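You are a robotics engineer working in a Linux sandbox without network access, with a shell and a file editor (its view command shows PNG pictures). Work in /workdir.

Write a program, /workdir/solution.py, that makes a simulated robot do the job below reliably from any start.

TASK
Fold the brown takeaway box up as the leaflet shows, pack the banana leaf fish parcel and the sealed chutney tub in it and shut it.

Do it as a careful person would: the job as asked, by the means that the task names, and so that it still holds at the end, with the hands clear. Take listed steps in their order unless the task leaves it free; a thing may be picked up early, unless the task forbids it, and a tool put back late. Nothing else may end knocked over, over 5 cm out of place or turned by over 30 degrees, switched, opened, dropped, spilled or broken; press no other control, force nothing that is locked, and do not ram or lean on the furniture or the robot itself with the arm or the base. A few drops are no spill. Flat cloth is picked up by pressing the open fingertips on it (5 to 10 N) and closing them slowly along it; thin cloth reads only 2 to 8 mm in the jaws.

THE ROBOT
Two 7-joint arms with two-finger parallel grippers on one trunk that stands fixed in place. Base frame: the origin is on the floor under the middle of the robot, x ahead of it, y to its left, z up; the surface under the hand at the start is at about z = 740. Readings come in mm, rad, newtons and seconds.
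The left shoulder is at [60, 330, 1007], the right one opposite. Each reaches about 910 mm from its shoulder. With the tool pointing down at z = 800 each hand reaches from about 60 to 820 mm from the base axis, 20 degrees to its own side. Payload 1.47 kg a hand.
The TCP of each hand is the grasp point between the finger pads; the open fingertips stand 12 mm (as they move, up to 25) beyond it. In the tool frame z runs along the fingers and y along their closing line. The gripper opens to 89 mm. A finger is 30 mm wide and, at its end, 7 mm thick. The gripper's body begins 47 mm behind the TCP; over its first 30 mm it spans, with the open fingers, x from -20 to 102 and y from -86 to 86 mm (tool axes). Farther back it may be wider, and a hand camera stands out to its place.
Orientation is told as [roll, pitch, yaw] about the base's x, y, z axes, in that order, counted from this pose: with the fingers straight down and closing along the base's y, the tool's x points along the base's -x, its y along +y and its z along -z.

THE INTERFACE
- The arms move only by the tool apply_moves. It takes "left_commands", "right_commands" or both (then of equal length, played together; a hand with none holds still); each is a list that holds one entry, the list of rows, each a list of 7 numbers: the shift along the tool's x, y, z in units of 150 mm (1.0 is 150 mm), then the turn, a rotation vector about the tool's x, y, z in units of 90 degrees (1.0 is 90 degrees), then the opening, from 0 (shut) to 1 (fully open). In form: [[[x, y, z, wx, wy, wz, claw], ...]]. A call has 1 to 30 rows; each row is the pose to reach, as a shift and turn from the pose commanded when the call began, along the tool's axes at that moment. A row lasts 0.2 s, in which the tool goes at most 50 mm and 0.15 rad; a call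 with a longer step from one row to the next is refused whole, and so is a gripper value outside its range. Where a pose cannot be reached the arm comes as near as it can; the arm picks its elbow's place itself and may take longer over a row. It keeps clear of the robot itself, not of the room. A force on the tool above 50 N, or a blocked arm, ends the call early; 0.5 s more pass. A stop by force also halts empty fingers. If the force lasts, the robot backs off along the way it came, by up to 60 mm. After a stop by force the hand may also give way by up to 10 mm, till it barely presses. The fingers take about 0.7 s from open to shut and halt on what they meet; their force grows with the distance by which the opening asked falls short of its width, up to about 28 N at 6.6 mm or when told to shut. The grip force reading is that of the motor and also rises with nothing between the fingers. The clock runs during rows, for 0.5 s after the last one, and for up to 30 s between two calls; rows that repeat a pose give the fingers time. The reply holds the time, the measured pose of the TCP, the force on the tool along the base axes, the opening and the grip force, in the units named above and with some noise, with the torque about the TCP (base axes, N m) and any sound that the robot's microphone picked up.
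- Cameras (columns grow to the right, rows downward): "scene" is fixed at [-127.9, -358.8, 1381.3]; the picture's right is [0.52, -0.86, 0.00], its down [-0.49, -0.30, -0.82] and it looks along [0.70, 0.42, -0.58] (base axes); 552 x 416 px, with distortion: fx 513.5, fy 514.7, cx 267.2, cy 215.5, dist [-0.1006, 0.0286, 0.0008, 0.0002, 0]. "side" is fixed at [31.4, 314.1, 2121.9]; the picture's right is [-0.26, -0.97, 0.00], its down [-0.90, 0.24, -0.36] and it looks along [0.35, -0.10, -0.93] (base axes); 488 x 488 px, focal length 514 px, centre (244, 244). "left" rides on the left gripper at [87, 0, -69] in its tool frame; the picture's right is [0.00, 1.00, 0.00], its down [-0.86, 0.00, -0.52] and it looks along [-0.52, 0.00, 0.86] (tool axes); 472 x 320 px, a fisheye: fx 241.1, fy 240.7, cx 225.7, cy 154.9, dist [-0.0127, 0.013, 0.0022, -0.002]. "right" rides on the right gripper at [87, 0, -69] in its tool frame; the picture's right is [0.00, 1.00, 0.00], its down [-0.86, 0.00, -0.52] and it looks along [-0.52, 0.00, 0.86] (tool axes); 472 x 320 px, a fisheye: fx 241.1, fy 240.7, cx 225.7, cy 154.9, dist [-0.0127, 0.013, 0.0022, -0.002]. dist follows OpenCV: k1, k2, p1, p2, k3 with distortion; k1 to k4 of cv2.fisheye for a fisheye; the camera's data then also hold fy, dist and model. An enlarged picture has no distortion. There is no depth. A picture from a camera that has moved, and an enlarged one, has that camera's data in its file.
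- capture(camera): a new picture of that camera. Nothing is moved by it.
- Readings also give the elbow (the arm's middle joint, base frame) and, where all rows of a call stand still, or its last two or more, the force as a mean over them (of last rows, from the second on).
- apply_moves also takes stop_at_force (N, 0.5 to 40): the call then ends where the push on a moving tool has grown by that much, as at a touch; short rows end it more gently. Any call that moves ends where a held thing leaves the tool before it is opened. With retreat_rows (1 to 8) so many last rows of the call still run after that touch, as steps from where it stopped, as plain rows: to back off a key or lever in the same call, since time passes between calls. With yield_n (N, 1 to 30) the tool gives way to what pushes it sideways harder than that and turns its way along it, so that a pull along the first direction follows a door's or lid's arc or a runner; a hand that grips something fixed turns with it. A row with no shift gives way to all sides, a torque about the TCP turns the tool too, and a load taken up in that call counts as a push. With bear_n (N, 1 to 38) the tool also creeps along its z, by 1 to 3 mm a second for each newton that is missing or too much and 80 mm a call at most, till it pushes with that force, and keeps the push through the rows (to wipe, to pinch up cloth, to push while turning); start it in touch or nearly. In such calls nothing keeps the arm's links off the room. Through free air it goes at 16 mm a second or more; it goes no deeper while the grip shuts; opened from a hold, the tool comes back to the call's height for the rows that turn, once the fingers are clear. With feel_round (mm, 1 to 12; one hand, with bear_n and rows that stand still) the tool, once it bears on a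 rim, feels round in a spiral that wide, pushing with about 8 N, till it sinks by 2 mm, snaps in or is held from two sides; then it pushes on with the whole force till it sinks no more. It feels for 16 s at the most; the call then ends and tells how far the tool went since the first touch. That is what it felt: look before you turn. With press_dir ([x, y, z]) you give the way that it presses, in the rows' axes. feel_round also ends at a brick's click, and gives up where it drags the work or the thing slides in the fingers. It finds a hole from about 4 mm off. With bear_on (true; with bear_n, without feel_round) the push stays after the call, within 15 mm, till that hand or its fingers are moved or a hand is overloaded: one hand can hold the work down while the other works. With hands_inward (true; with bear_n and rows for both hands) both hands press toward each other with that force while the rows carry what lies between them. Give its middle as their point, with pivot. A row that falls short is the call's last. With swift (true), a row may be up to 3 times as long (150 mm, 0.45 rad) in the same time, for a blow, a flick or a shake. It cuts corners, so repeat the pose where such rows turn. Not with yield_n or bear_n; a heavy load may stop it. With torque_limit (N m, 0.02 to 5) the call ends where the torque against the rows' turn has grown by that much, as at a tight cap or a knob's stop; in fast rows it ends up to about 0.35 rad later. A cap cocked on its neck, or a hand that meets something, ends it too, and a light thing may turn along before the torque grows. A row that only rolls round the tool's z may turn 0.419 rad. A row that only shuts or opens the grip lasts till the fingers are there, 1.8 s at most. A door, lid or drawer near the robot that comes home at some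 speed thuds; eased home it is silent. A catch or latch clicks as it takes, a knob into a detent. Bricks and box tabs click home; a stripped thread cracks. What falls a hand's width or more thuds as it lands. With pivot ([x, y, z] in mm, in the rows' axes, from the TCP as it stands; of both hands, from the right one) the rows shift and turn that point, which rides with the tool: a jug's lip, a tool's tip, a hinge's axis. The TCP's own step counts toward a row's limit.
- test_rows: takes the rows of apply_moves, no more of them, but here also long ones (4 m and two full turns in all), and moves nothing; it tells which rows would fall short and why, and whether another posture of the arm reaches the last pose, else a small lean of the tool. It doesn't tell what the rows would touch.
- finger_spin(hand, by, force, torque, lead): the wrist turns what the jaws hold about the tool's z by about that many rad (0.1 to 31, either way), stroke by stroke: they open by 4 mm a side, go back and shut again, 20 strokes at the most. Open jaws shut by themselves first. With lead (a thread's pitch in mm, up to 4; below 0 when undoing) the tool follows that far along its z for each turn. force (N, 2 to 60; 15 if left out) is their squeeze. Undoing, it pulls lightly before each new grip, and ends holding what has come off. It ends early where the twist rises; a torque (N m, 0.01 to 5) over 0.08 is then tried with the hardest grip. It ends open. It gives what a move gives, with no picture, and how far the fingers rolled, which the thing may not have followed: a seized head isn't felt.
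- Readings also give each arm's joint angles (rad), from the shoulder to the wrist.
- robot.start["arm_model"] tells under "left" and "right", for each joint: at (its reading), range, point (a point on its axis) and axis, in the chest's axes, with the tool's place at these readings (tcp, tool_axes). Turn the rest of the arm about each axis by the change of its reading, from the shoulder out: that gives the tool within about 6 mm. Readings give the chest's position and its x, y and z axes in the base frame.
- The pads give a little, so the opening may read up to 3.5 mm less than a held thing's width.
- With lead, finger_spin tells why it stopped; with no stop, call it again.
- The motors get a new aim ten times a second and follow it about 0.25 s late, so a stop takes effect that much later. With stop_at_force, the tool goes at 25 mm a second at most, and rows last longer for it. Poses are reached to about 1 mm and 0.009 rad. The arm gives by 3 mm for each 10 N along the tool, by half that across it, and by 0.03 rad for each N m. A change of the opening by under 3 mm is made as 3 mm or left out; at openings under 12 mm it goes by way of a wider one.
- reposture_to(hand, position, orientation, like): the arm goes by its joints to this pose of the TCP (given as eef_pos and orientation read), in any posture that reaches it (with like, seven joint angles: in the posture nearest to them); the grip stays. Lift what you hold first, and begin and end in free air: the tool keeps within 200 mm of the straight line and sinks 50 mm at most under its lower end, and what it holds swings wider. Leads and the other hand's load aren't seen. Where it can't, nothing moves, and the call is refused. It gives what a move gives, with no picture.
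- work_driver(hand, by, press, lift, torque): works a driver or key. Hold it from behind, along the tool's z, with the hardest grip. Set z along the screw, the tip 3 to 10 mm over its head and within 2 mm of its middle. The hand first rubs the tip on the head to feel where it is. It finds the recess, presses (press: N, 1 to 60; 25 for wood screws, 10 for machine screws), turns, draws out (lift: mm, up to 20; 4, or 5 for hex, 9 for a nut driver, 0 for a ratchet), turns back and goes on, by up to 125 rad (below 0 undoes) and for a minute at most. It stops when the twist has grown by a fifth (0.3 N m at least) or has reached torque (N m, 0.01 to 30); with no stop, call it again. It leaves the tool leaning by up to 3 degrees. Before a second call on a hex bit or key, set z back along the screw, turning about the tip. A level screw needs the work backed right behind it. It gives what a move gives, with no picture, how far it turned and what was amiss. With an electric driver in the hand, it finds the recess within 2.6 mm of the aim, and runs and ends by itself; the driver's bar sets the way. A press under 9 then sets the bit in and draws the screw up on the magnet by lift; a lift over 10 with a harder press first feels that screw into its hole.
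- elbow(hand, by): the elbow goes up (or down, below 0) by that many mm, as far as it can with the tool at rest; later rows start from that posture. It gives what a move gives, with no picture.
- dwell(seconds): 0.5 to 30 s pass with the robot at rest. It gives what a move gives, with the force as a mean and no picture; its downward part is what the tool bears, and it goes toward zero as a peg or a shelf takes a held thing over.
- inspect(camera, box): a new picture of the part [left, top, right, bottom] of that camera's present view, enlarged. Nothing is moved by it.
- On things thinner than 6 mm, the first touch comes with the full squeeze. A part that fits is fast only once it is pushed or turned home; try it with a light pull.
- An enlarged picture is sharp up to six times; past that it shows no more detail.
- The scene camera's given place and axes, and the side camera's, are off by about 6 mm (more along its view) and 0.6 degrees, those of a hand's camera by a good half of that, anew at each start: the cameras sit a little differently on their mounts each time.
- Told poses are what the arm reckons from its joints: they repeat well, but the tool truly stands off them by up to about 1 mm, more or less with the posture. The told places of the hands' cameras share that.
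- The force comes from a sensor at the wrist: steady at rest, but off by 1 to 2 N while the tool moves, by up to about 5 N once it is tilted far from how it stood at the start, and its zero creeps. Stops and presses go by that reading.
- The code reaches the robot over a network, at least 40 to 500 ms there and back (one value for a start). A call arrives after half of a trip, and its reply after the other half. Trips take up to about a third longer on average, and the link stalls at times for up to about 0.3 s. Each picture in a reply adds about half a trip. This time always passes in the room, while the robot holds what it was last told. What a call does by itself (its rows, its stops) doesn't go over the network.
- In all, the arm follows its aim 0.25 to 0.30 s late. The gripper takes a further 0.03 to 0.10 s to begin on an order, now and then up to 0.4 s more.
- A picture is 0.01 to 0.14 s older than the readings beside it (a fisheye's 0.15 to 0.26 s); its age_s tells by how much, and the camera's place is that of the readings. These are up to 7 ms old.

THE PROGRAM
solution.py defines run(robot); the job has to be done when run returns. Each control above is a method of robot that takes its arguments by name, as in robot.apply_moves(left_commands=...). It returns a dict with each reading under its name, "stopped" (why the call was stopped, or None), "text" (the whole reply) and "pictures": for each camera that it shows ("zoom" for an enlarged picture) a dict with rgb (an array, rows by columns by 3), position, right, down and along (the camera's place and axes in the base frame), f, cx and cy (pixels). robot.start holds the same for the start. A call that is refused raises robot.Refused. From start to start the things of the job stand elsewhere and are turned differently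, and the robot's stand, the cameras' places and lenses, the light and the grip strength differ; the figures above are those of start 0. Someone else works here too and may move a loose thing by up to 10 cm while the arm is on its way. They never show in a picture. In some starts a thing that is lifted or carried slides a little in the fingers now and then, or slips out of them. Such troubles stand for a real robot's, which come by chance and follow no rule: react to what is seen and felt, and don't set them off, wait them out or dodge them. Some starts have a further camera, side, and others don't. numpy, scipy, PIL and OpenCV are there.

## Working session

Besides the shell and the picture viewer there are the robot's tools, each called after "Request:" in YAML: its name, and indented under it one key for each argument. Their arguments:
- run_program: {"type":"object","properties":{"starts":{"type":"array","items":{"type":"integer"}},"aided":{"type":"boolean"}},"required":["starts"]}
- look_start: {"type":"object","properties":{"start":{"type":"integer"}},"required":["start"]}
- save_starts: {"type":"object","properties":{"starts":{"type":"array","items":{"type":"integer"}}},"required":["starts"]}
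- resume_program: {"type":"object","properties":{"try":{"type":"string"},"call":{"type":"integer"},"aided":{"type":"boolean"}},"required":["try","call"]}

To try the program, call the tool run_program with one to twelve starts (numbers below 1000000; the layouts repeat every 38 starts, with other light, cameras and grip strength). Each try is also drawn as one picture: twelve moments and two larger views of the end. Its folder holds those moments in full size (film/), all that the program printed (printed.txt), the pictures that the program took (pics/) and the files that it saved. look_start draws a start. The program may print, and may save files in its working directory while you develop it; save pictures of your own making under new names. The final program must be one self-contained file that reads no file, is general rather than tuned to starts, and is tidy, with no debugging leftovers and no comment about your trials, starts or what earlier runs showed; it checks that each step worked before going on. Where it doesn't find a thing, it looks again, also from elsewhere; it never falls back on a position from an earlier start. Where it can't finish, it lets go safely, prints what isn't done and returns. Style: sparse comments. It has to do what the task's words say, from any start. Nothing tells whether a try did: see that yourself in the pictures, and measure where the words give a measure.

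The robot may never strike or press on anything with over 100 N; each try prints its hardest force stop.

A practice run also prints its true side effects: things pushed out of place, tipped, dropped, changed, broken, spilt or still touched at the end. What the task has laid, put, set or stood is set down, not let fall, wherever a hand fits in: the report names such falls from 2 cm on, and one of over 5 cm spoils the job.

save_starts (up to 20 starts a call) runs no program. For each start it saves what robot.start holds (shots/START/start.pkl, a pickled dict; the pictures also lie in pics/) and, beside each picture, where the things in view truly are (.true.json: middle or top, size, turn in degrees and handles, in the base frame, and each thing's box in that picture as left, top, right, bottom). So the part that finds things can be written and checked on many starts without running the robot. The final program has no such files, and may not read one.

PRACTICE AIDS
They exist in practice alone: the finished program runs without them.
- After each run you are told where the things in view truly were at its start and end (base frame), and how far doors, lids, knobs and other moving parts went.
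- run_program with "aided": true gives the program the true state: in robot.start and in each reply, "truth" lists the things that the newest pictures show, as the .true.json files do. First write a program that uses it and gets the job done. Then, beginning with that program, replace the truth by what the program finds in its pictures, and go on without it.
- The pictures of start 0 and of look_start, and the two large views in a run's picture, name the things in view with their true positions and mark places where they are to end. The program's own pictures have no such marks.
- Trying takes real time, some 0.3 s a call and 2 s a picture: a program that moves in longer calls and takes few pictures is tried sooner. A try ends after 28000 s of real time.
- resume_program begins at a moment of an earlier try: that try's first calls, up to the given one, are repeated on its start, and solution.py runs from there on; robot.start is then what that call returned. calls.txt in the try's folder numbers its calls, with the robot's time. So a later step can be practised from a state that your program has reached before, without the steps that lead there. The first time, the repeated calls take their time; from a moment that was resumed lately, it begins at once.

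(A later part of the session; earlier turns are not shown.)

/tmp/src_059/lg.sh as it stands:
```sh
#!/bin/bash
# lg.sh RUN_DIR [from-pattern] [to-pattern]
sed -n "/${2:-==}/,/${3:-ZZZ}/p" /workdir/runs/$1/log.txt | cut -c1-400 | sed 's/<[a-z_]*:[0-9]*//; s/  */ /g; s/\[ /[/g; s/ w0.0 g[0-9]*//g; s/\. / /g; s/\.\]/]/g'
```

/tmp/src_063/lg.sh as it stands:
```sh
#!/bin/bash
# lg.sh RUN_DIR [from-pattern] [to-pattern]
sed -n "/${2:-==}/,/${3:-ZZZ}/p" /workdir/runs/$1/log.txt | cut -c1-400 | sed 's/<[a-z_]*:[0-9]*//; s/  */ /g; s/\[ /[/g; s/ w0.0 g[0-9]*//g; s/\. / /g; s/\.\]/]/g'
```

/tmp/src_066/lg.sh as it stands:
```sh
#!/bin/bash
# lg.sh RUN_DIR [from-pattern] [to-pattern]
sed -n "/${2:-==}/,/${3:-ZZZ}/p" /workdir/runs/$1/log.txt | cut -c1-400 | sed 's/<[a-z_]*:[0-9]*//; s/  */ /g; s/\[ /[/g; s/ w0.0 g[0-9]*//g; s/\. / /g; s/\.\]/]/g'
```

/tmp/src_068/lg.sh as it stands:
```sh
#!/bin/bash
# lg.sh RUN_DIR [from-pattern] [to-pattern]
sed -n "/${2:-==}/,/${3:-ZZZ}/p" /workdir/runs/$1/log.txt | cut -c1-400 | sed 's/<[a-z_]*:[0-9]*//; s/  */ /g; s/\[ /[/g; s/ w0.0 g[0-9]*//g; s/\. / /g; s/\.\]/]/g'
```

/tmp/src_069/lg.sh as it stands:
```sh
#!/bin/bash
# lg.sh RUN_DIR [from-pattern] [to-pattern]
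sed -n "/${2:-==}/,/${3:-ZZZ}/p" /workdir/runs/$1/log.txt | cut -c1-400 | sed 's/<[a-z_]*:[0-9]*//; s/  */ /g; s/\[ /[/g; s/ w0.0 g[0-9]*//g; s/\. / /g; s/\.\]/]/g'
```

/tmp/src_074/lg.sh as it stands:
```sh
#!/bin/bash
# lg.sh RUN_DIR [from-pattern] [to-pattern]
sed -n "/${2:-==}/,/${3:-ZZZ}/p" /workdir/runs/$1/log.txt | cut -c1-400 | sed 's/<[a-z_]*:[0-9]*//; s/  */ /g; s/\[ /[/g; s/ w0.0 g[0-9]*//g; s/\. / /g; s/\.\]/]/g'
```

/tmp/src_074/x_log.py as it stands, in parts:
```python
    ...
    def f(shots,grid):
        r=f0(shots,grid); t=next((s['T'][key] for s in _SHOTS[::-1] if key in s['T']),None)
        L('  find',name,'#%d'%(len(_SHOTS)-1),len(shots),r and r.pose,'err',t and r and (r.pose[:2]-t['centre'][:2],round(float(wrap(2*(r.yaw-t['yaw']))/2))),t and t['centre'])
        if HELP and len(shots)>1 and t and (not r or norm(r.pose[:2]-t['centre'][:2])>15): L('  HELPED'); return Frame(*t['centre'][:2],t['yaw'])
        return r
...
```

```bash
cd /workdir; grep -h DROP runs/074_*/log.txt; for s in 4002 4007; do echo "--- $s"; src/lg.sh 074_start$s '== tub' | grep -v "^ [0-9]* go\|posture" | cut -c1-220; done; echo --- 4004; src/lg.sh 074_start4004 '== parcel' '== lid' | grep -v "^ [0-9]* go\|posture" | cut -c1-200
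```

```text
  DROP parcel 1 [249.1 -63.1  50.5]
  DROP tub 1 [242.    8.2  57.9]
  DROP parcel 2 [203.6  19.9  50.7]
  DROP tub 2 [179.5  24.3  57.4]
  DROP parcel 0 [241.2 172.6  51.9]
  DROP tub 4 [109.   -2.2  88.1]
  DROP parcel 2 [179.9  -2.4  51.1]
  DROP tub 1 [210.4  78.1  57.7]
  DROP parcel 4 [68.9 -1.7 80.7]
  DROP tub 0 [309.   69.9  58.9]
  DROP parcel 0 [303.4  72.   50.1]
  DROP tub 0 [396.7  77.4  57.5]
  DROP parcel 3 [174.7 -10.3  81.1]
  DROP tub 1 [238.2 -26.9  58.1]
  DROP parcel 1 [266.5 -68.5  50.3]
  DROP tub 2 [229.1 -24.3  58.8]
--- 4002
== tub t=795.3
 find tub #28 1 None err None [609.0, -250.0, 760.0]
 find parcel #28 1 [399.1 94.8 97.6] err (array([0.1, -1.2]), 0) [399.0, 96.0, 757.0]
 808 hover:1197 L[-353.1 -73.2 299.9] F[0.5 0.3 0.6] R[256.1 -48.1 299.5] F[-0.5 -0.8 -0.4] w88.9 g0 el -5(0.0,1.2) 0(0.0,-2.8)
 819 hover:1197 L[-353.2 -73.2 299.9] F[0.3 0.4 0.6] R[439.4 20.6 299.6] F[-0.6 -0.7 -0.3] w88.9 g0 el -5(0.0,1.2) -20(0.3,1.4)
 824 hover:1197 L[-353.1 -73.3 299.9] F[0.3 0.4 0.5] R[304.5 163.2 269.7] F[-0.5 -0.5 -0.4] w88.9 g0 el -5(0.0,1.2) 29(0.5,0.3)
 find tub #31 3 [613 -252 0] err (array([4., -2]), -7) [609.0, -250.0, 760.0]
 829 hover:1201 L[-353.1 -73.3 299.9] F[0.2 0.2 0.8] R[336.8 168.5 82.5] F[-0.3 -0.6 -0.2] w80.1 g0 el -5(0.0,1.2) 29(0.3,1.7)
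 close tub #32 [615 -248 0] err [6 2] [609.0, -250.0, 760.0]
 832 _move:1450 R[334.9 170.9 69.7] F[-0.5 -0.6 -0.3] w80.1 g0 
 836 _move:1450 R[334.4 171.6 23.4] F[-0.4 -0.6 -0.2] w80.1 g0 
 838 _move:1450 R[334.4 171.6 16.3] F[-0.5 -0.5 0.1] w50.4 g18 
 840 _move:1450 R[334.8 171.5 58.2] F[-0.8 -0.6 -0.9] w50.4 g18 
 845 _move:1450 R[174.8 -10 58.2] F[-0.5 -0.5 -0.7] w50.4 g18 
 847 _move:1450 R[174.4 -9.3 88.2] F[-0.6 -0.5 -0.7] w50.4 g19 
 848 _move:1446 R[109 -2.2 88.1] F[-0.5 -0.3 -1.1] w50.4 g18 
 DROP tub 4 [109 -2.2 88.1]
 851 _move:1448 R[108.8 -1.9 87.8] F[-0.5 -0.5 -0.1] w46.4 g0 
 FAILED injected slip
 853 back_off:1270 L[-353.5 -73.1 369.8] F[0.5 0.4 0.4] 
 856 back_off:1270 R[109.5 -2.9 161.4] F[-0.5 -0.8 -0.7] w66.4 g0 
 861 look:810 el 56(0.8,2.7) 48(-0.1,1.3)
 fit #33 [399.8 60.5 -82.3] sup 38 moved [-0.1 0.3 -0 ] err [-0.2 1.5 -0.3] BW=35 IW=93 L=-1 LBE=84 LF=58 LLW=94 LS=89 RBE=84 RFE=89 RLW=92 RS=89 WT=85 
 find tub #33 1 None err None [415.0, -70.0, 763.0]
 find parcel #33 1 [399 94.8 97.8] err (array([-0 , -1.2]), 0) [399.0, 96.0, 757.0]
 874 hover:1197 L[-352.5 -73 300.2] F[0.4 0.5 0.6] R[256 -48 298.5] F[-0.4 -0.6 0.1] w88.9 g0 el -21(0.1,1.2) 0(0.0,-2.8)
 884 hover:1197 L[-352.6 -73 300.2] F[0.5 0.3 0.6] R[440.3 20.6 298.9] F[-0.4 -0.5 -0.2] w88.9 g0 el -21(0.1,1.2) -20(0.3,1.4)
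 889 hover:1197 L[-352.5 -73.1 300.2] F[0.4 0.2 0.7] R[306.4 163 268.1] F[-0.7 -0.2 -0.2] w88.9 g0 el -21(0.1,1.2) 30(0.5,0.3)
 find tub #36 3 None err None [415.0, -70.0, 763.0]
 896 hover:1197 L[-352.6 -73 300.2] F[0.5 0.3 0.6] R[112.2 2.6 299.3] F[-0.7 -0.4 -0.3] w88.9 g0 el -21(0.1,1.2) -25(0.8,-2.5)
 906 hover:1197 L[-352.5 -73 300.2] F[0.6 0.5 0.7] R[253.6 -14.7 298.6] F[-0.8 -0.5 -0.5] w88.9 g0 el -21(0.1,1.2) -191(1.0,1.4)
 915 hover:1197 L[-352.5 -73 300.2] F[0.5 0.3 0.6] R[180.9 140 249.1] F[-0.7 -0.5 -0.2] w88.9 g0 el -21(0.1,1.2) 8(0.1,0.5)
 find tub #39 3 None err None [415.0, -70.0, 763.0]
 922 hover:1197 L[-352.5 -73 300.2] F[0.3 0.4 0.6] R[458.8 -44.5 299.1] F[-0.5 -0.4 -0.3] w88.9 g0 el -21(0.1,1.2) 4(-0.0,3.0)
 927 hover:1197 L[-352.5 -73 300.2] F[0.3 0.5 0.7] R[510.6 92.6 249.2] F[-0.7 -0.5 -0.2] w88.9 g0 el -21(0.1,1.2) -4(-0.1,1.4)
 932 hover:1197 L[-352.5 -73 300.2] F[0.4 0.5 0.8] R[464.1 142.2 268.7] F[-0.6 -0.3 -0.5] w88.9 g0 el -21(0.1,1.2) 0(0.0,-0.1)
 find tub #42 3 [421 -96 0] err (array([6., -26]), -8) [415.0, -70.0, 763.0]
 938 hover:1201 L[-352.6 -73.1 300.2] F[0.3 0.2 0.7] R[158.1 -0.8 82 ] F[-0.8 -0.6 -0.1] w80.1 g0 el -21(0.1,1.2) 8(0.4,2.0)
 close tub #43 None err None [415.0, -70.0, 763.0]
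 FAILED it is not to be seen
 940 back_off:1270 L[-352.6 -73.5 370.1] F[0.2 0.5 0.8] 
 943 back_off:1270 R[158.6 -0.1 155.3] F[-0.7 -0.5 -0.8] w88.9 g0 
 948 look:810 el 67(0.9,2.7) 76(-0.2,1.4)
 fit #44 [400.2 60.6 -82.2] sup 38 moved [0.4 0.1 0 ] err [0.2 1.6 -0.3] BW=35 IW=93 L=-1 LBE=84 LF=58 LLW=94 LS=89 RBE=84 RFE=89 RLW=92 RS=89 WT=85 
 find tub #44 1 None err None [415.0, -70.0, 763.0]
 find parcel #44 1 [399.4 94.8 97.9] err (array([0.4, -1.2]), 0) [399.0, 96.0, 757.0]
 962 hover:1197 L[-352.8 -73.5 300 ] F[0.6 0.5 0.8] R[256.5 -49.8 299.7] F[-0.7 -0.4 -0.6] w88.9 g0 el -38(0.1,1.2) 1(-0.0,-2.8)
 972 hover:1197 L[-352.7 -73.5 300 ] F[0.5 0.6 0.7] R[440.8 19 300.1] F[-0.7 -0.5 -0.6] w88.9 g0 el -38(0.1,1.2) -19(0.3,1.4)
 977 hover:1197 L[-352.7 -73.5 300 ] F[0.5 0.5 0.6] R[305.7 161.8 269.9] F[-0.5 -0.1 -0.6] w88.9 g0 el -38(0.1,1.2) 29(0.5,0.3)
 find tub #47 3 None err None [415.0, -70.0, 763.0]
 984 hover:1197 L[-352.7 -73.5 300 ] F[0.6 0.6 0.6] R[111.8 1.3 299.6] F[-0.5 -0.3 -0.5] w88.9 g0 el -38(0.1,1.2) -24(0.7,-2.5)
 994 hover:1197 L[-352.8 -73.4 300 ] F[0.6 0.5 0.8] R[254 -15.9 299.4] F[-0.6 -0.4 -0.5] w88.9 g0 el -38(0.1,1.2) -195(1.0,1.3)
 1002 hover:1197 L[-352.7 -73.5 300 ] F[0.6 0.5 0.7] R[181.3 139.8 249 ] F[-0.5 -0.6 -0.5] w88.9 g0 el -38(0.1,1.2) 7(0.1,0.5)
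 find tub #50 3 None err None [415.0, -70.0, 763.0]
 1010 hover:1197 L[-352.7 -73.5 300 ] F[0.6 0.5 0.8] R[458.6 -44.9 299.1] F[-0.6 -0.6 -0.6] w88.9 g0 el -38(0.1,1.2) 4(-0.0,3.0)
 1015 hover:1197 L[-352.8 -73.4 300 ] F[0.3 0.6 0.7] R[510.8 92.1 249.3] F[-0.6 -0.5 -0.6] w88.9 g0 el -38(0.1,1.2) -4(-0.1,1.4)
 1020 hover:1197 L[-352.7 -73.6 300 ] F[0.5 0.5 0.8] R[464.6 142 270 ] F[-0.6 -0.6 -0.5] w88.9 g0 el -38(0.1,1.2) 0(0.0,-0.1)
 find tub #53 3 [421 -96 0] err (array([6., -26]), -8) [415.0, -70.0, 763.0]
 1026 hover:1201 L[-352.9 -73.4 300 ] F[0.4 0.5 0.8] R[158.7 -0.3 81.6] F[-1 -0.4 -0.6] w80.1 g0 el -38(0.1,1.2) 9(0.4,2.0)
 close tub #54 None err None [415.0, -70.0, 763.0]
 FAILED it is not to be seen
 1028 back_off:1270 L[-353.1 -73.5 369.9] F[0.5 0.3 0.8] 
 1031 back_off:1270 R[158.9 0.5 154.4] F[-0.9 -1.1 -0.7] w88.9 g0 
 1037 run:1310 L[-353 -73.2 299.8] F[0.6 0.4 0.9] R[459.8 -183.8 300.2] F[-0.8 -0.7 -0.5] el -38(0.1,1.2) 76(-0.2,1.4)
--- 4007
== tub t=785.2
 find tub #29 1 None err None [499.0, -351.0, 760.0]
 find parcel #29 1 [435 75.1 109.7] err (array([1 , 0.1]), 0) [434.0, 75.0, 757.0]
 795 hover:1197 L[-392.5 -30.9 300.1] F[0.2 -0.6 0.1] R[207.8 -132.3 300 ] F[0.2 -0.3 -0.3] w88.8 g0 el 5(-0.0,1.3) 125(-0.7,-2.4)
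 805 hover:1197 L[-392.5 -30.9 300 ] F[0.2 -0.6 0 ] R[401.7 -103.9 299.3] F[0.3 -0.1 -0.6] w88.8 g0 el 5(-0.0,1.3) 23(-0.4,1.5)
 809 hover:1197 L[-392.5 -30.9 300 ] F[0.1 -0.7 0.3] R[300.7 63.7 270.4] F[-0.2 0.1 -0.1] w88.8 g0 el 5(-0.0,1.3) -13(-0.2,0.2)
 find tub #32 3 [499 -350 0] err (array([0., 1]), -24) [499.0, -351.0, 760.0]
 814 hover:1201 L[-392.6 -31 300.1] F[-0 -0.6 0.2] R[387.5 -77.1 82.3] F[-0.1 0 -0.4] w79.6 g0 el 4(-0.0,1.3) -12(-0.4,1.1)
 close tub #33 [505 -352 0] err [6 -1] [499.0, -351.0, 760.0]
 816 _move:1450 R[389.8 -74.4 69.4] F[0.1 -0 -0.4] w79.6 g0 
 820 _move:1450 R[390.2 -73.7 23.6] F[-0 -0.4 -0.6] w79.6 g0 
 823 _move:1450 R[390.2 -73.7 16.8] F[-0.1 -0.2 -0.5] w50.4 g18 
 825 _move:1450 R[390.3 -74.4 58.4] F[0.2 0 -0.9] w50.4 g18 
 828 _move:1446 R[229.1 -24.3 58.8] F[0.3 -0.2 -0.5] w50.4 g18 
 DROP tub 2 [229.1 -24.3 58.8]
 830 _move:1448 R[229.2 -24.2 58.4] F[0.1 -0.3 -0.1] w46.4 g0 
 FAILED injected slip
 833 back_off:1270 L[-392.6 -31.2 370.4] F[0.1 -0.5 0 ] 
 835 back_off:1270 R[229.5 -24.7 131.5] F[0.2 -0.4 -0.9] w66.4 g0 
 841 look:810 el 47(0.7,2.8) 141(-0.4,1.6)
 fit #34 [442 40.7 -70.1] sup 38 moved [0.2 0.1 0.1] err [0 0.7 -0 ] BW=34 IW=92 L=-1 LBE=84 LF=58 LLW=92 LS=89 RBE=84 RFE=89 RLW=91 RS=89 WT=86 
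 find tub #34 1 None err None [565.0, -149.0, 756.0]
 find parcel #34 1 [435 75.4 110.2] err (array([1 , 0.4]), 0) [434.0, 75.0, 757.0]
 853 hover:1197 L[-392.8 -30.5 299.6] F[0 -0.5 0.2] R[208.3 -134 299.2] F[0.2 -0.4 -0.6] w88.8 g0 el -11(0.0,1.2) 0(0.0,-2.8)
 863 hover:1197 L[-392.8 -30.5 299.6] F[0 -0.5 0.1] R[401.7 -104.1 299.3] F[0.1 -0.4 -0.7] w88.8 g0 el -11(0.0,1.2) -17(0.3,1.4)
 867 hover:1197 L[-392.8 -30.5 299.6] F[-0 -0.6 0.1] R[299.2 62.6 268.8] F[0.3 -0.2 -0.8] w88.8 g0 el -11(0.0,1.2) 32(0.5,0.3)
 find tub #37 3 None err None [565.0, -149.0, 756.0]
 874 hover:1197 L[-392.8 -30.5 299.6] F[0.1 -0.6 0.1] R[76.4 -55.2 298.8] F[-0 -0.6 -0.2] w88.8 g0 el -11(0.0,1.2) -23(0.7,-2.5)
 884 hover:1197 L[-392.8 -30.5 299.6] F[-0 -0.3 0.1] R[211.9 -100.1 298.9] F[-0.3 -0.5 -0.7] w88.8 g0 el -11(0.0,1.2) -193(1.0,1.3)
 891 hover:1197 L[-392.8 -30.5 299.6] F[0.1 -0.4 0 ] R[174 65.8 249.7] F[0 -0.2 -0.5] w88.8 g0 el -11(0.0,1.2) 7(0.1,0.5)
 find tub #40 3 None err None [565.0, -149.0, 756.0]
 898 hover:1197 L[-392.8 -30.5 299.6] F[0.1 -0.4 0 ] R[405.7 -173.2 298.6] F[0.3 -0.6 -0.5] w88.8 g0 el -11(0.0,1.2) 3(-0.0,2.9)
 903 hover:1197 L[-392.8 -30.5 299.6] F[0.1 -0.7 0 ] R[485.1 -49.7 248.4] F[0.1 -0.4 -0.5] w88.8 g0 el -11(0.0,1.2) -3(-0.1,1.4)
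 907 hover:1197 L[-392.8 -30.5 299.6] F[0.2 -0.4 -0.1] R[450.2 8.4 268.4] F[0.1 -0.4 -0.9] w88.8 g0 el -11(0.0,1.2) 0(0.0,-0.1)
 find tub #43 3 None err None [565.0, -149.0, 756.0]
 FAILED it is not to be seen
 910 back_off:1270 L[-392.9 -30.3 370.3] F[0.1 -0.7 -0.1] 
 912 back_off:1270 R[450.6 8.5 338.1] F[0.1 -0.3 -1.1] w88.8 g0 
 916 look:810 el 56(0.8,2.8) 6(-0.0,1.2)
 fit #44 [441.9 40.5 -70.1] sup 38 moved [-0.2 -0.2 0 ] err [-0.1 0.5 0 ] BW=34 IW=92 L=-1 LBE=84 LF=58 LLW=92 LS=89 RBE=84 RFE=89 RLW=91 RS=89 WT=86 
 find tub #44 1 None err None [565.0, -149.0, 756.0]
 find parcel #44 1 [434.9 75.4 110 ] err (array([0.9, 0.4]), 0) [434.0, 75.0, 757.0]
 927 hover:1197 L[-392.1 -30.4 299.6] F[0.2 -0.4 0 ] R[207.6 -133.8 298.6] F[0.1 -0.8 -0.4] w88.8 g0 el -25(0.1,1.2) 105(-0.6,-2.5)
 936 hover:1197 L[-392.1 -30.4 299.6] F[-0.1 -0.3 -0.1] R[402 -104.9 297.9] F[0.4 -0.6 -0.7] w88.8 g0 el -25(0.1,1.2) 17(-0.3,1.5)
 940 hover:1197 L[-392.8 -30.6 299.5] F[0.1 -0.4 -0.1] R[299.9 61.7 267.9] F[-0.1 -0.5 -0.6] w88.8 g0 el -25(0.1,1.2) -12(-0.2,0.2)
 find tub #47 3 None err None [565.0, -149.0, 756.0]
 947 hover:1197 L[-392.8 -30.6 299.5] F[0.1 -0.4 0 ] R[77.2 -54.5 298.9] F[0.2 -0.2 -0.4] w88.8 g0 el -25(0.1,1.2) -3(0.1,-2.5)
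 957 hover:1197 L[-392.8 -30.6 299.5] F[-0 -0.4 -0.2] R[212.5 -100.5 299.2] F[-0.2 -0.2 -0.4] w88.8 g0 el -25(0.1,1.2) -31(0.3,1.8)
 962 hover:1197 L[-392.8 -30.7 299.5] F[0 -0.2 -0.2] R[173.4 65.7 249 ] F[-0 -0.9 -0.7] w88.8 g0 el -25(0.1,1.2) 20(0.3,0.5)
 find tub #50 3 None err None [565.0, -149.0, 756.0]
 968 hover:1197 L[-392.8 -30.4 299.5] F[0.1 -0.4 -0.2] R[405.8 -173.4 298 ] F[-0.4 -0.7 -0.4] w88.8 g0 el -25(0.1,1.2) -15(0.1,2.9)
 973 hover:1197 L[-392.8 -30.4 299.5] F[0.1 -0.4 -0.3] R[486.1 -50.4 248.2] F[-0.4 -0.7 -0.8] w88.8 g0 el -25(0.1,1.2) 1(0.0,1.4)
 977 hover:1197 L[-392.8 -30.4 299.5] F[0.1 -0.4 -0.3] R[450.3 7.7 267.7] F[0.1 -0.5 -0.4] w88.8 g0 el -25(0.1,1.2) 8(0.2,-0.1)
 find tub #53 3 None err None [565.0, -149.0, 756.0]
 FAILED it is not to be seen
 980 back_off:1270 L[-393 -30.4 370.1] F[0.3 -0.3 -0.2] 
 982 back_off:1270 R[450.8 7.7 337.8] F[-0.3 -0.5 -1.1] w88.8 g0 
 986 run:1310 L[-393.1 -30 299.9] F[0.1 -0.4 -0.2] R[378.1 -309.7 298.5] F[-0.1 -0.7 -0.3] el -26(0.1,1.2) -32(0.1,1.1)
--- 4004
== parcel t=689.4
 carry [400 60 -82] ('left', 0, -83, -90) edge 298 outline 46 hand 42
 694 pinch:856 L[-0.2 -83.3 75.4] F[0.3 -0.3 -0.3] w39.6 g0 R[509.9 -104.5 301.2] F[-0.8 -0.3 0.7] el -30(0.3,2.4) 157(-0.4,1.6)
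 696 _move:1450 L[0.1 -83.5 20.7] F[0.2 -0.4 -0.5] w39.6 g0 
 698 _move:1450 L[0.2 -83.5 19.9] F[0.4 -0.1 0 ] w9.5 g27 
 703 arrange:879 L[46.8 -28.4 20.1] F[-0.3 -0.3 -0.3] w9.5 g27 
 706 _move:1450 L[0.1 -83.5 80.2] F[0.2 -0.2 -0.5] w34.3 g0 
 710 look:810 el 4(0.2,2.5) 157(-0.4,1.6)
 fit #19 [400.4 60.8 -81.9] sup 37 moved [0.4 0.8 0.1] err [1.4 -2.2 0 ] BW=35 IW=93 L=-1 LBE=84 LF=59 LLW=92 LS=89 RBE=84 RFE=89 RLW=93 RS=89 WT=85 
 find parcel #19 1 None err None [546.0, -148.0, 758.0]
 find parcel #19 1 None err None [546.0, -148.0, 758.0]
 724 hover:1197 L[-352.1 -71.6 300.1] F[-0.1 -0.4 -0.3] R[255.5 -50.3 299.7] F[-0.6 -0 0.5] w88.7 g0 el 96(-0.3,1.5) 0(0.0,-2.8)
 734 hover:1197 L[-352.1 -71.5 300.1] F[-0.3 -0.4 -0.5] R[440.4 17.5 299.5] F[-0.6 -0 0.8] w88.7 g0 el 96(-0.3,1.5) -17(0.3,1.4)
 739 hover:1197 L[-352.1 -71.6 300.1] F[-0.3 -0.4 -0.6] R[306.2 161.3 269.6] F[-0.5 -0.1 0.7] w88.7 g0 el 96(-0.3,1.5) 31(0.5,0.3)
 find parcel #22 3 [546.9 -148.2 158.2] err (array([0.9, -0.2]), -1) [546.0, -148.0, 758.0]
 745 hover:1201 L[-352.2 -71.6 300.1] F[0 -0.5 -0.5] R[226.1 115.9 83 ] F[-0.5 -0.2 0.7] w80.1 g0 el 96(-0.3,1.5) 33(0.4,2.4)
 close parcel #23 [545.9 -149.3 158.7] err [-0.1 -1.3] [546.0, -148.0, 758.0]
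 748 _move:1450 R[227.2 115.5 69.6] F[-0.7 0.1 0.9] w80.1 g0 
 752 _move:1450 R[227.2 115.5 17.1] F[-0.6 -0 0.8] w80.1 g0 
 755 _move:1450 R[227.1 115.6 10.1] F[-0.8 0 1.8] w48.5 g9 
 757 _move:1450 R[227.4 115.6 52.3] F[-0.6 -0 -0.4] w48.5 g10 
 763 _move:1450 R[173.9 -9.2 51 ] F[-0.8 0 -0.4] w48.5 g9 
 765 _move:1450 R[173.9 -9.3 81.2] F[-0.7 0.2 -0.6] w48.5 g9 
 768 _move:1446 R[68.9 -1.7 80.7] F[-0.9 0.1 -1 ] w48.5 g9 
 DROP parcel 4 [68.9 -1.7 80.7]
 770 _move:1448 R[68.7 -1.6 81 ] F[-0.7 -0 0.6] w45.2 g0 
 FAILED injected slip
 772 back_off:1270 L[-352 -71.4 369.7] F[-0.4 -0.5 -0.6] 
 775 back_off:1270 R[68.7 -1.9 154.6] F[-0.6 0.1 0.4] w65.3 g0 
 782 look:810 el 9(0.3,2.5) -76(0.2,1.0)
 fit #24 [400.4 60.9 -81.8] sup 36 moved [0 0.1 0.1] err [1.4 -2.1 0.1] BW=35 IW=93 L=-1 LBE=84 LF=59 LLW=92 LS=89 RBE=84 RFE=89 RLW=93 RS=89 WT=85 
 find parcel #24 1 [410.7 -8 100.1] err (array([1.7, -1 ]), 1) [409.0, -7.0, 757.0]
== tub t=782.1
 find tub #24 1 None err None [512.0, -238.0, 760.0]
 find parcel #24 1 [410.7 -8 100.1] err (array([1.7, -1 ]), 1) [409.0, -7.0, 757.0]
 794 hover:1197 L[-352.7 -71.2 299.8] F[-0.1 -0.1 -0.5] R[255.3 -50.4 299.3] F[-0.6 -0 0.7] w88.7 g0 el 87(-0.2,1.5) 37(-0.2,-2.7)
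 804 hover:1197 L[-352.7 -71.2 299.8] F[-0 -0.3 -0.6] R[440.3 17.2 299.7] F[-0.6 0.1 0.6] w88.7 g0 el 87(-0.2,1.5) -3(0.1,1.5)
 809 hover:1197 L[-352.7 -71.2 299.8] F[-0.5 -0.4 -0.7] R[306.2 160.6 269.7] F[-0.8 0.1 0.6] w88.7 g0 el 87(-0.2,1.5) 11(0.2,0.2)
 find tub #27 3 [513 -236 0] err (array([1., 2]), 21) [512.0, -238.0, 760.0]
 815 hover:1201 L[-352.7 -71.2 299.8] F[-0.1 -0.4 -0.5] R[309.4 69.8 82.2] F[-0.6 -0 0.7] w79.6 g0 el 87(-0.2,1.5) 6(0.1,1.7)
 close tub #28 [513 -236 0] err [1 2] [512.0, -238.0, 760.0]
 818 _move:1450 R[308.7 69.6 69.4] F[-0.7 0.1 0.7] w79.6 g0 
 822 _move:1450 R[308.9 69.5 23.7] F[-0.7 -0.1 0.6] w79.6 g0 
 825 _move:1450 R[308.9 69.5 16.9] F[-0.7 0.1 0.7] w50.0 g16 
 827 _move:1446 R[309 69.9 58.9] F[-0.9 0.3 0 ] w50.0 g17 
 DROP tub 0 [309 69.9 58.9]
 829 _move:1448 R[309 70.2 58.4] F[-0.8 0.1 0.4] w46.1 g0 
 FAILED injected slip
 832 back_off:1270 L[-353.1 -70.8 370.2] F[-0.2 -0.3 -0.7] 
 834 back_off:1270 R[309.2 69.5 132.1] F[-0.9 0 0.7] w66.0 g0 
 840 look:810 el 14(0.4,2.5) 51(-0.1,1.3)
 fit #29 [400.6 60.3 -81.9] sup 36 moved [0.2 -0.5 -0.1] err [1.6 -2.7 0 ] BW=35 IW=93 L=-1 LBE=84 LF=59 LLW=92 LS=89 RBE=84 RFE=89 RLW=93 RS=89 WT=85 
 find tub #29 1 None err None [512.0, -238.0, 760.0]
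 find parcel #29 1 [411.1 -7.9 99.5] err (array([2.1, -0.9]), 0) [409.0, -7.0, 757.0]
 853 hover:1197 L[-352.7 -71.7 299.5] F[-0.2 -0.4 -0.4] R[255.5 -50.1 298.1] F[-0.8 -0.2 0.7] w88.7 g0 el 74(-0.2,1.5) 1(-0.0,-2.8)
 864 hover:1197 L[-352.7 -71.7 299.5] F[0.1 -0.6 -0.5] R[440.1 17.6 297.9] F[-0.7 -0.1 0.7] w88.7 g0 el 74(-0.2,1.5) -20(0.3,1.4)
 869 hover:1197 L[-352.7 -71.7 299.5] F[0 -0.5 -0.6] R[306.7 160.8 268.7] F[-0.5 -0 0.7] w88.7 g0 el 74(-0.2,1.5) 30(0.5,0.3)
 find tub #32 3 [513 -236 0] err (array([1., 2]), 18) [512.0, -238.0, 760.0]
 875 hover:1201 L[-352.7 -71.7 299.5] F[-0.1 -0.6 -0.6] R[308.6 69.5 81.5] F[-0.6 0.1 1 ] w80.1 g0 el 74(-0.2,1.5) 23(0.5,1.7)
 close tub #33 [513 -236 0] err [1 2] [512.0, -238.0, 760.0]
 877 _move:1450 R[307.9 69.7 68.4] F[-0.7 -0 0.9] w80.1 g0 
 882 _move:1450 R[308.6 69.9 22.9] F[-0.7 -0 0.7] w80.1 g0 
 884 _move:1450 R[308.6 69.9 15.8] F[-0.8 0 0.9] w50.0 g16 
 886 _move:1450 R[308.7 69.6 57.4] F[-0.6 0.1 0.3] w50.0 g16 
 890 _move:1450 R[174.1 -9.6 58 ] F[-0.7 -0.1 0.3] w50.0 g16 
 892 _move:1450 R[173.9 -9.3 87.4] F[-0.7 0.1 0.4] w50.0 g16 
 896 _move:1450 R[-45.6 5.7 88.5] F[-0.5 -0.1 0.4] w50.0 g16 
 900 set_down:1224 R[-45.8 5.8 30.7] F[-0.8 0 0.2] w50.0 g17 
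 904 set_down:1224 R[-46.1 6.2 14.7] F[-0.8 0.2 0.6] w50.0 g16 
 906 _move:1450 R[-45.9 5.5 97.5] F[-0.6 0.1 0.7] w66.0 g0 
 914 look:810 el 16(0.4,2.5) 50(-0.1,1.3)
 fit #34 [400.5 60.6 -81.7] sup 36 moved [-0.1 0.2 0.2] err [1.5 -2.4 0.2] BW=35 IW=93 L=-1 LBE=84 LF=59 LLW=92 LS=89 RBE=84 RFE=89 RLW=93 RS=89 WT=85 
 find tub #34 1 [400.5 104.6 0 ] err (array([0.5, -0.4]), 18) [400.0, 105.0, 759.0]
== lid t=913.5
```

View /workdir/runs/074_start4007/film.png

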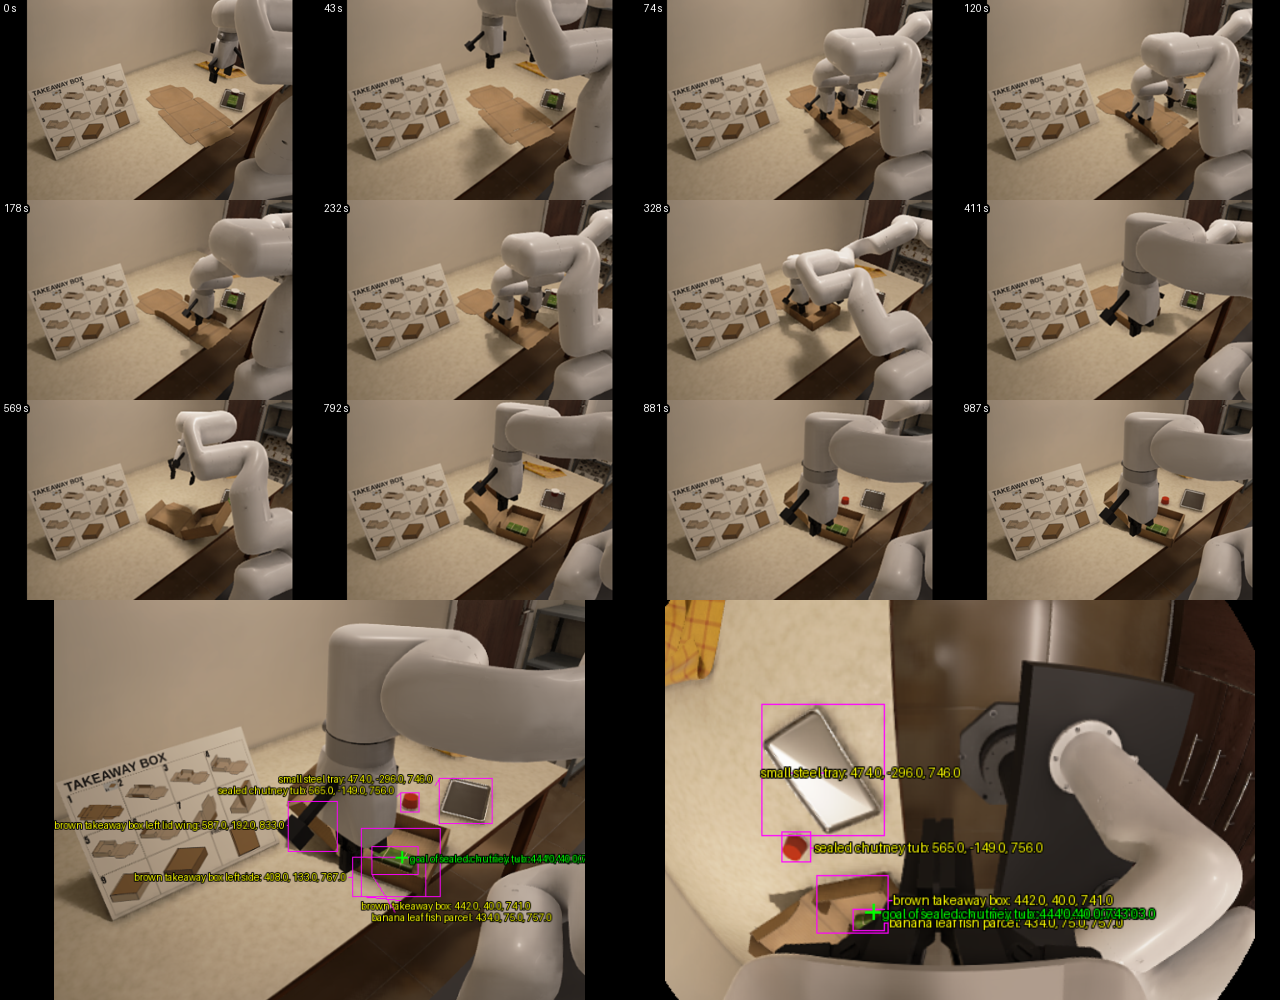

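```bash
cd /workdir; grep -h '!!' runs/0[5-7]*/log.txt | sed 's/[-0-9.]\+/N/g' | cut -c1-200 | sort | uniq -c | sort -rn | head -30; echo; grep -h "set_down" runs/0[67]*/log.txt | awk '{print}' | sed 's/\[ */[/g' | python3 -c "
import sys,re,numpy as np
rows=[]
for l in sys.stdin:
    m=re.search(r'R\[([^\]]*)\] F\[([^\]]*)\] w([\d.]+) g(\d+)',l)
    if m:
        p=[float(x) for x in m.group(1).split()]; f=[float(x) for x in m.group(2).split()]
        if p[2]<28: rows.append((p[0]>0,p[2],f[2],float(m.group(3)),float(m.group(4))))
A=np.array(rows)
for k in (0,1):
    B=A[A[:,0]==k]; print(k,len(B),np.sort(B[:,1]).round(1))
"
```

```text
    282     !! ['head pan, tilt: [N, N]']
     87     !! ['heard: click, click']
     63     !! ['stopped in row N (right hand): the held thing left the tool; the commanded pose is now the measured one']
     24     !! ['left hand out of reach, approached as far as the arm can: row N'] [N, N, N, N, N, N, N] [N, N, N, N, N, N, N]
     18     !! ['right hand out of reach, approached as far as the arm can: row N'] [N, N, N, N, N, N, N] [N, N, N, N, N, N, N]
     18     !! ['left hand out of reach, approached as far as the arm can: row N (row N: the arm is stretched; short by N mm and N rad)'] [N, N, N, N, N, N, N] [N, N, N, N, N, N, N]
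     13     !! ['left hand out of reach, approached as far as the arm can: row N (row N: joint N at its end (N is at the shoulder); short by N mm and N rad)'] [N, N, N, N, N, N, N] [N, N, N, N, N, N, N]
     11     !! ['stopped in row N (left hand): the force on the tool passed its limit at N N (the readings are from after the stop); the commanded pose is now the measured one']
      6     !! ['right hand out of reach, approached as far as the arm can: row N (row N: the arm would meet the other arm; short by N mm and N rad)'] [N, N, N, N, N, N, N] [N, N, N, N, N, N, N]
      5     !! ['right hand out of reach, approached as far as the arm can: row N (row N: the arm is stretched; short by N mm and N rad)'] [N, N, N, N, N, N, N] [N, N, N, N, N, N, N]
      4     !! ['stopped in row N (right hand): the force on the tool passed its limit at N N (the readings are from after the stop); the commanded pose is now the measured one']
      2     !! ['the right wrist leant on something, up to N N']
      1     !! ['the left wrist leant on something, up to N N']
      1     !! ['right hand out of reach, approached as far as the arm can: row N (row N: joint N at its end (N is at the shoulder); short by N mm and N rad)'] [N, N, N, N, N, N, N] [N, N, N, N, N, N, N]
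      1     !! ['head pan, tilt: [N, N]', 'heard: click, click']

0 69 [ 3.6  5.6  7.5  7.7  7.7  7.7  7.7  7.7  7.8  7.9  7.9  8.   8.   8.
  8.   8.   8.   8.   8.1  8.1  8.2  8.2  8.3  8.3  8.3  8.3  8.3  8.3
  8.3  8.4  8.4  8.4  8.4  8.5  8.5  8.6  8.6  8.6  8.6  8.6  8.6  8.6
  8.7  8.8  8.8  8.8  8.9  8.9  8.9  8.9  9.   9.   9.   9.   9.1  9.1
  9.2  9.3  9.3  9.3  9.4  9.5  9.6 10.6 10.9 12.9 13.4 14.7 27.8]
1 67 [13.4 13.5 13.5 13.6 13.7 13.9 14.  14.  14.1 14.2 14.3 14.3 14.3 14.4
 14.4 14.4 14.4 14.5 14.5 14.5 14.6 14.6 14.6 14.7 14.7 14.7 14.7 14.7
 14.7 14.7 14.8 14.8 14.8 14.8 14.8 14.9 14.9 15.  15.  15.1 15.1 15.1
 15.1 15.2 15.2 15.2 15.2 15.2 15.2 15.3 15.3 15.4 15.4 15.5 15.5 15.7
 15.7 15.8 15.8 16.  16.2 16.2 16.3 18.9 22.3 27.9 27.9]
```

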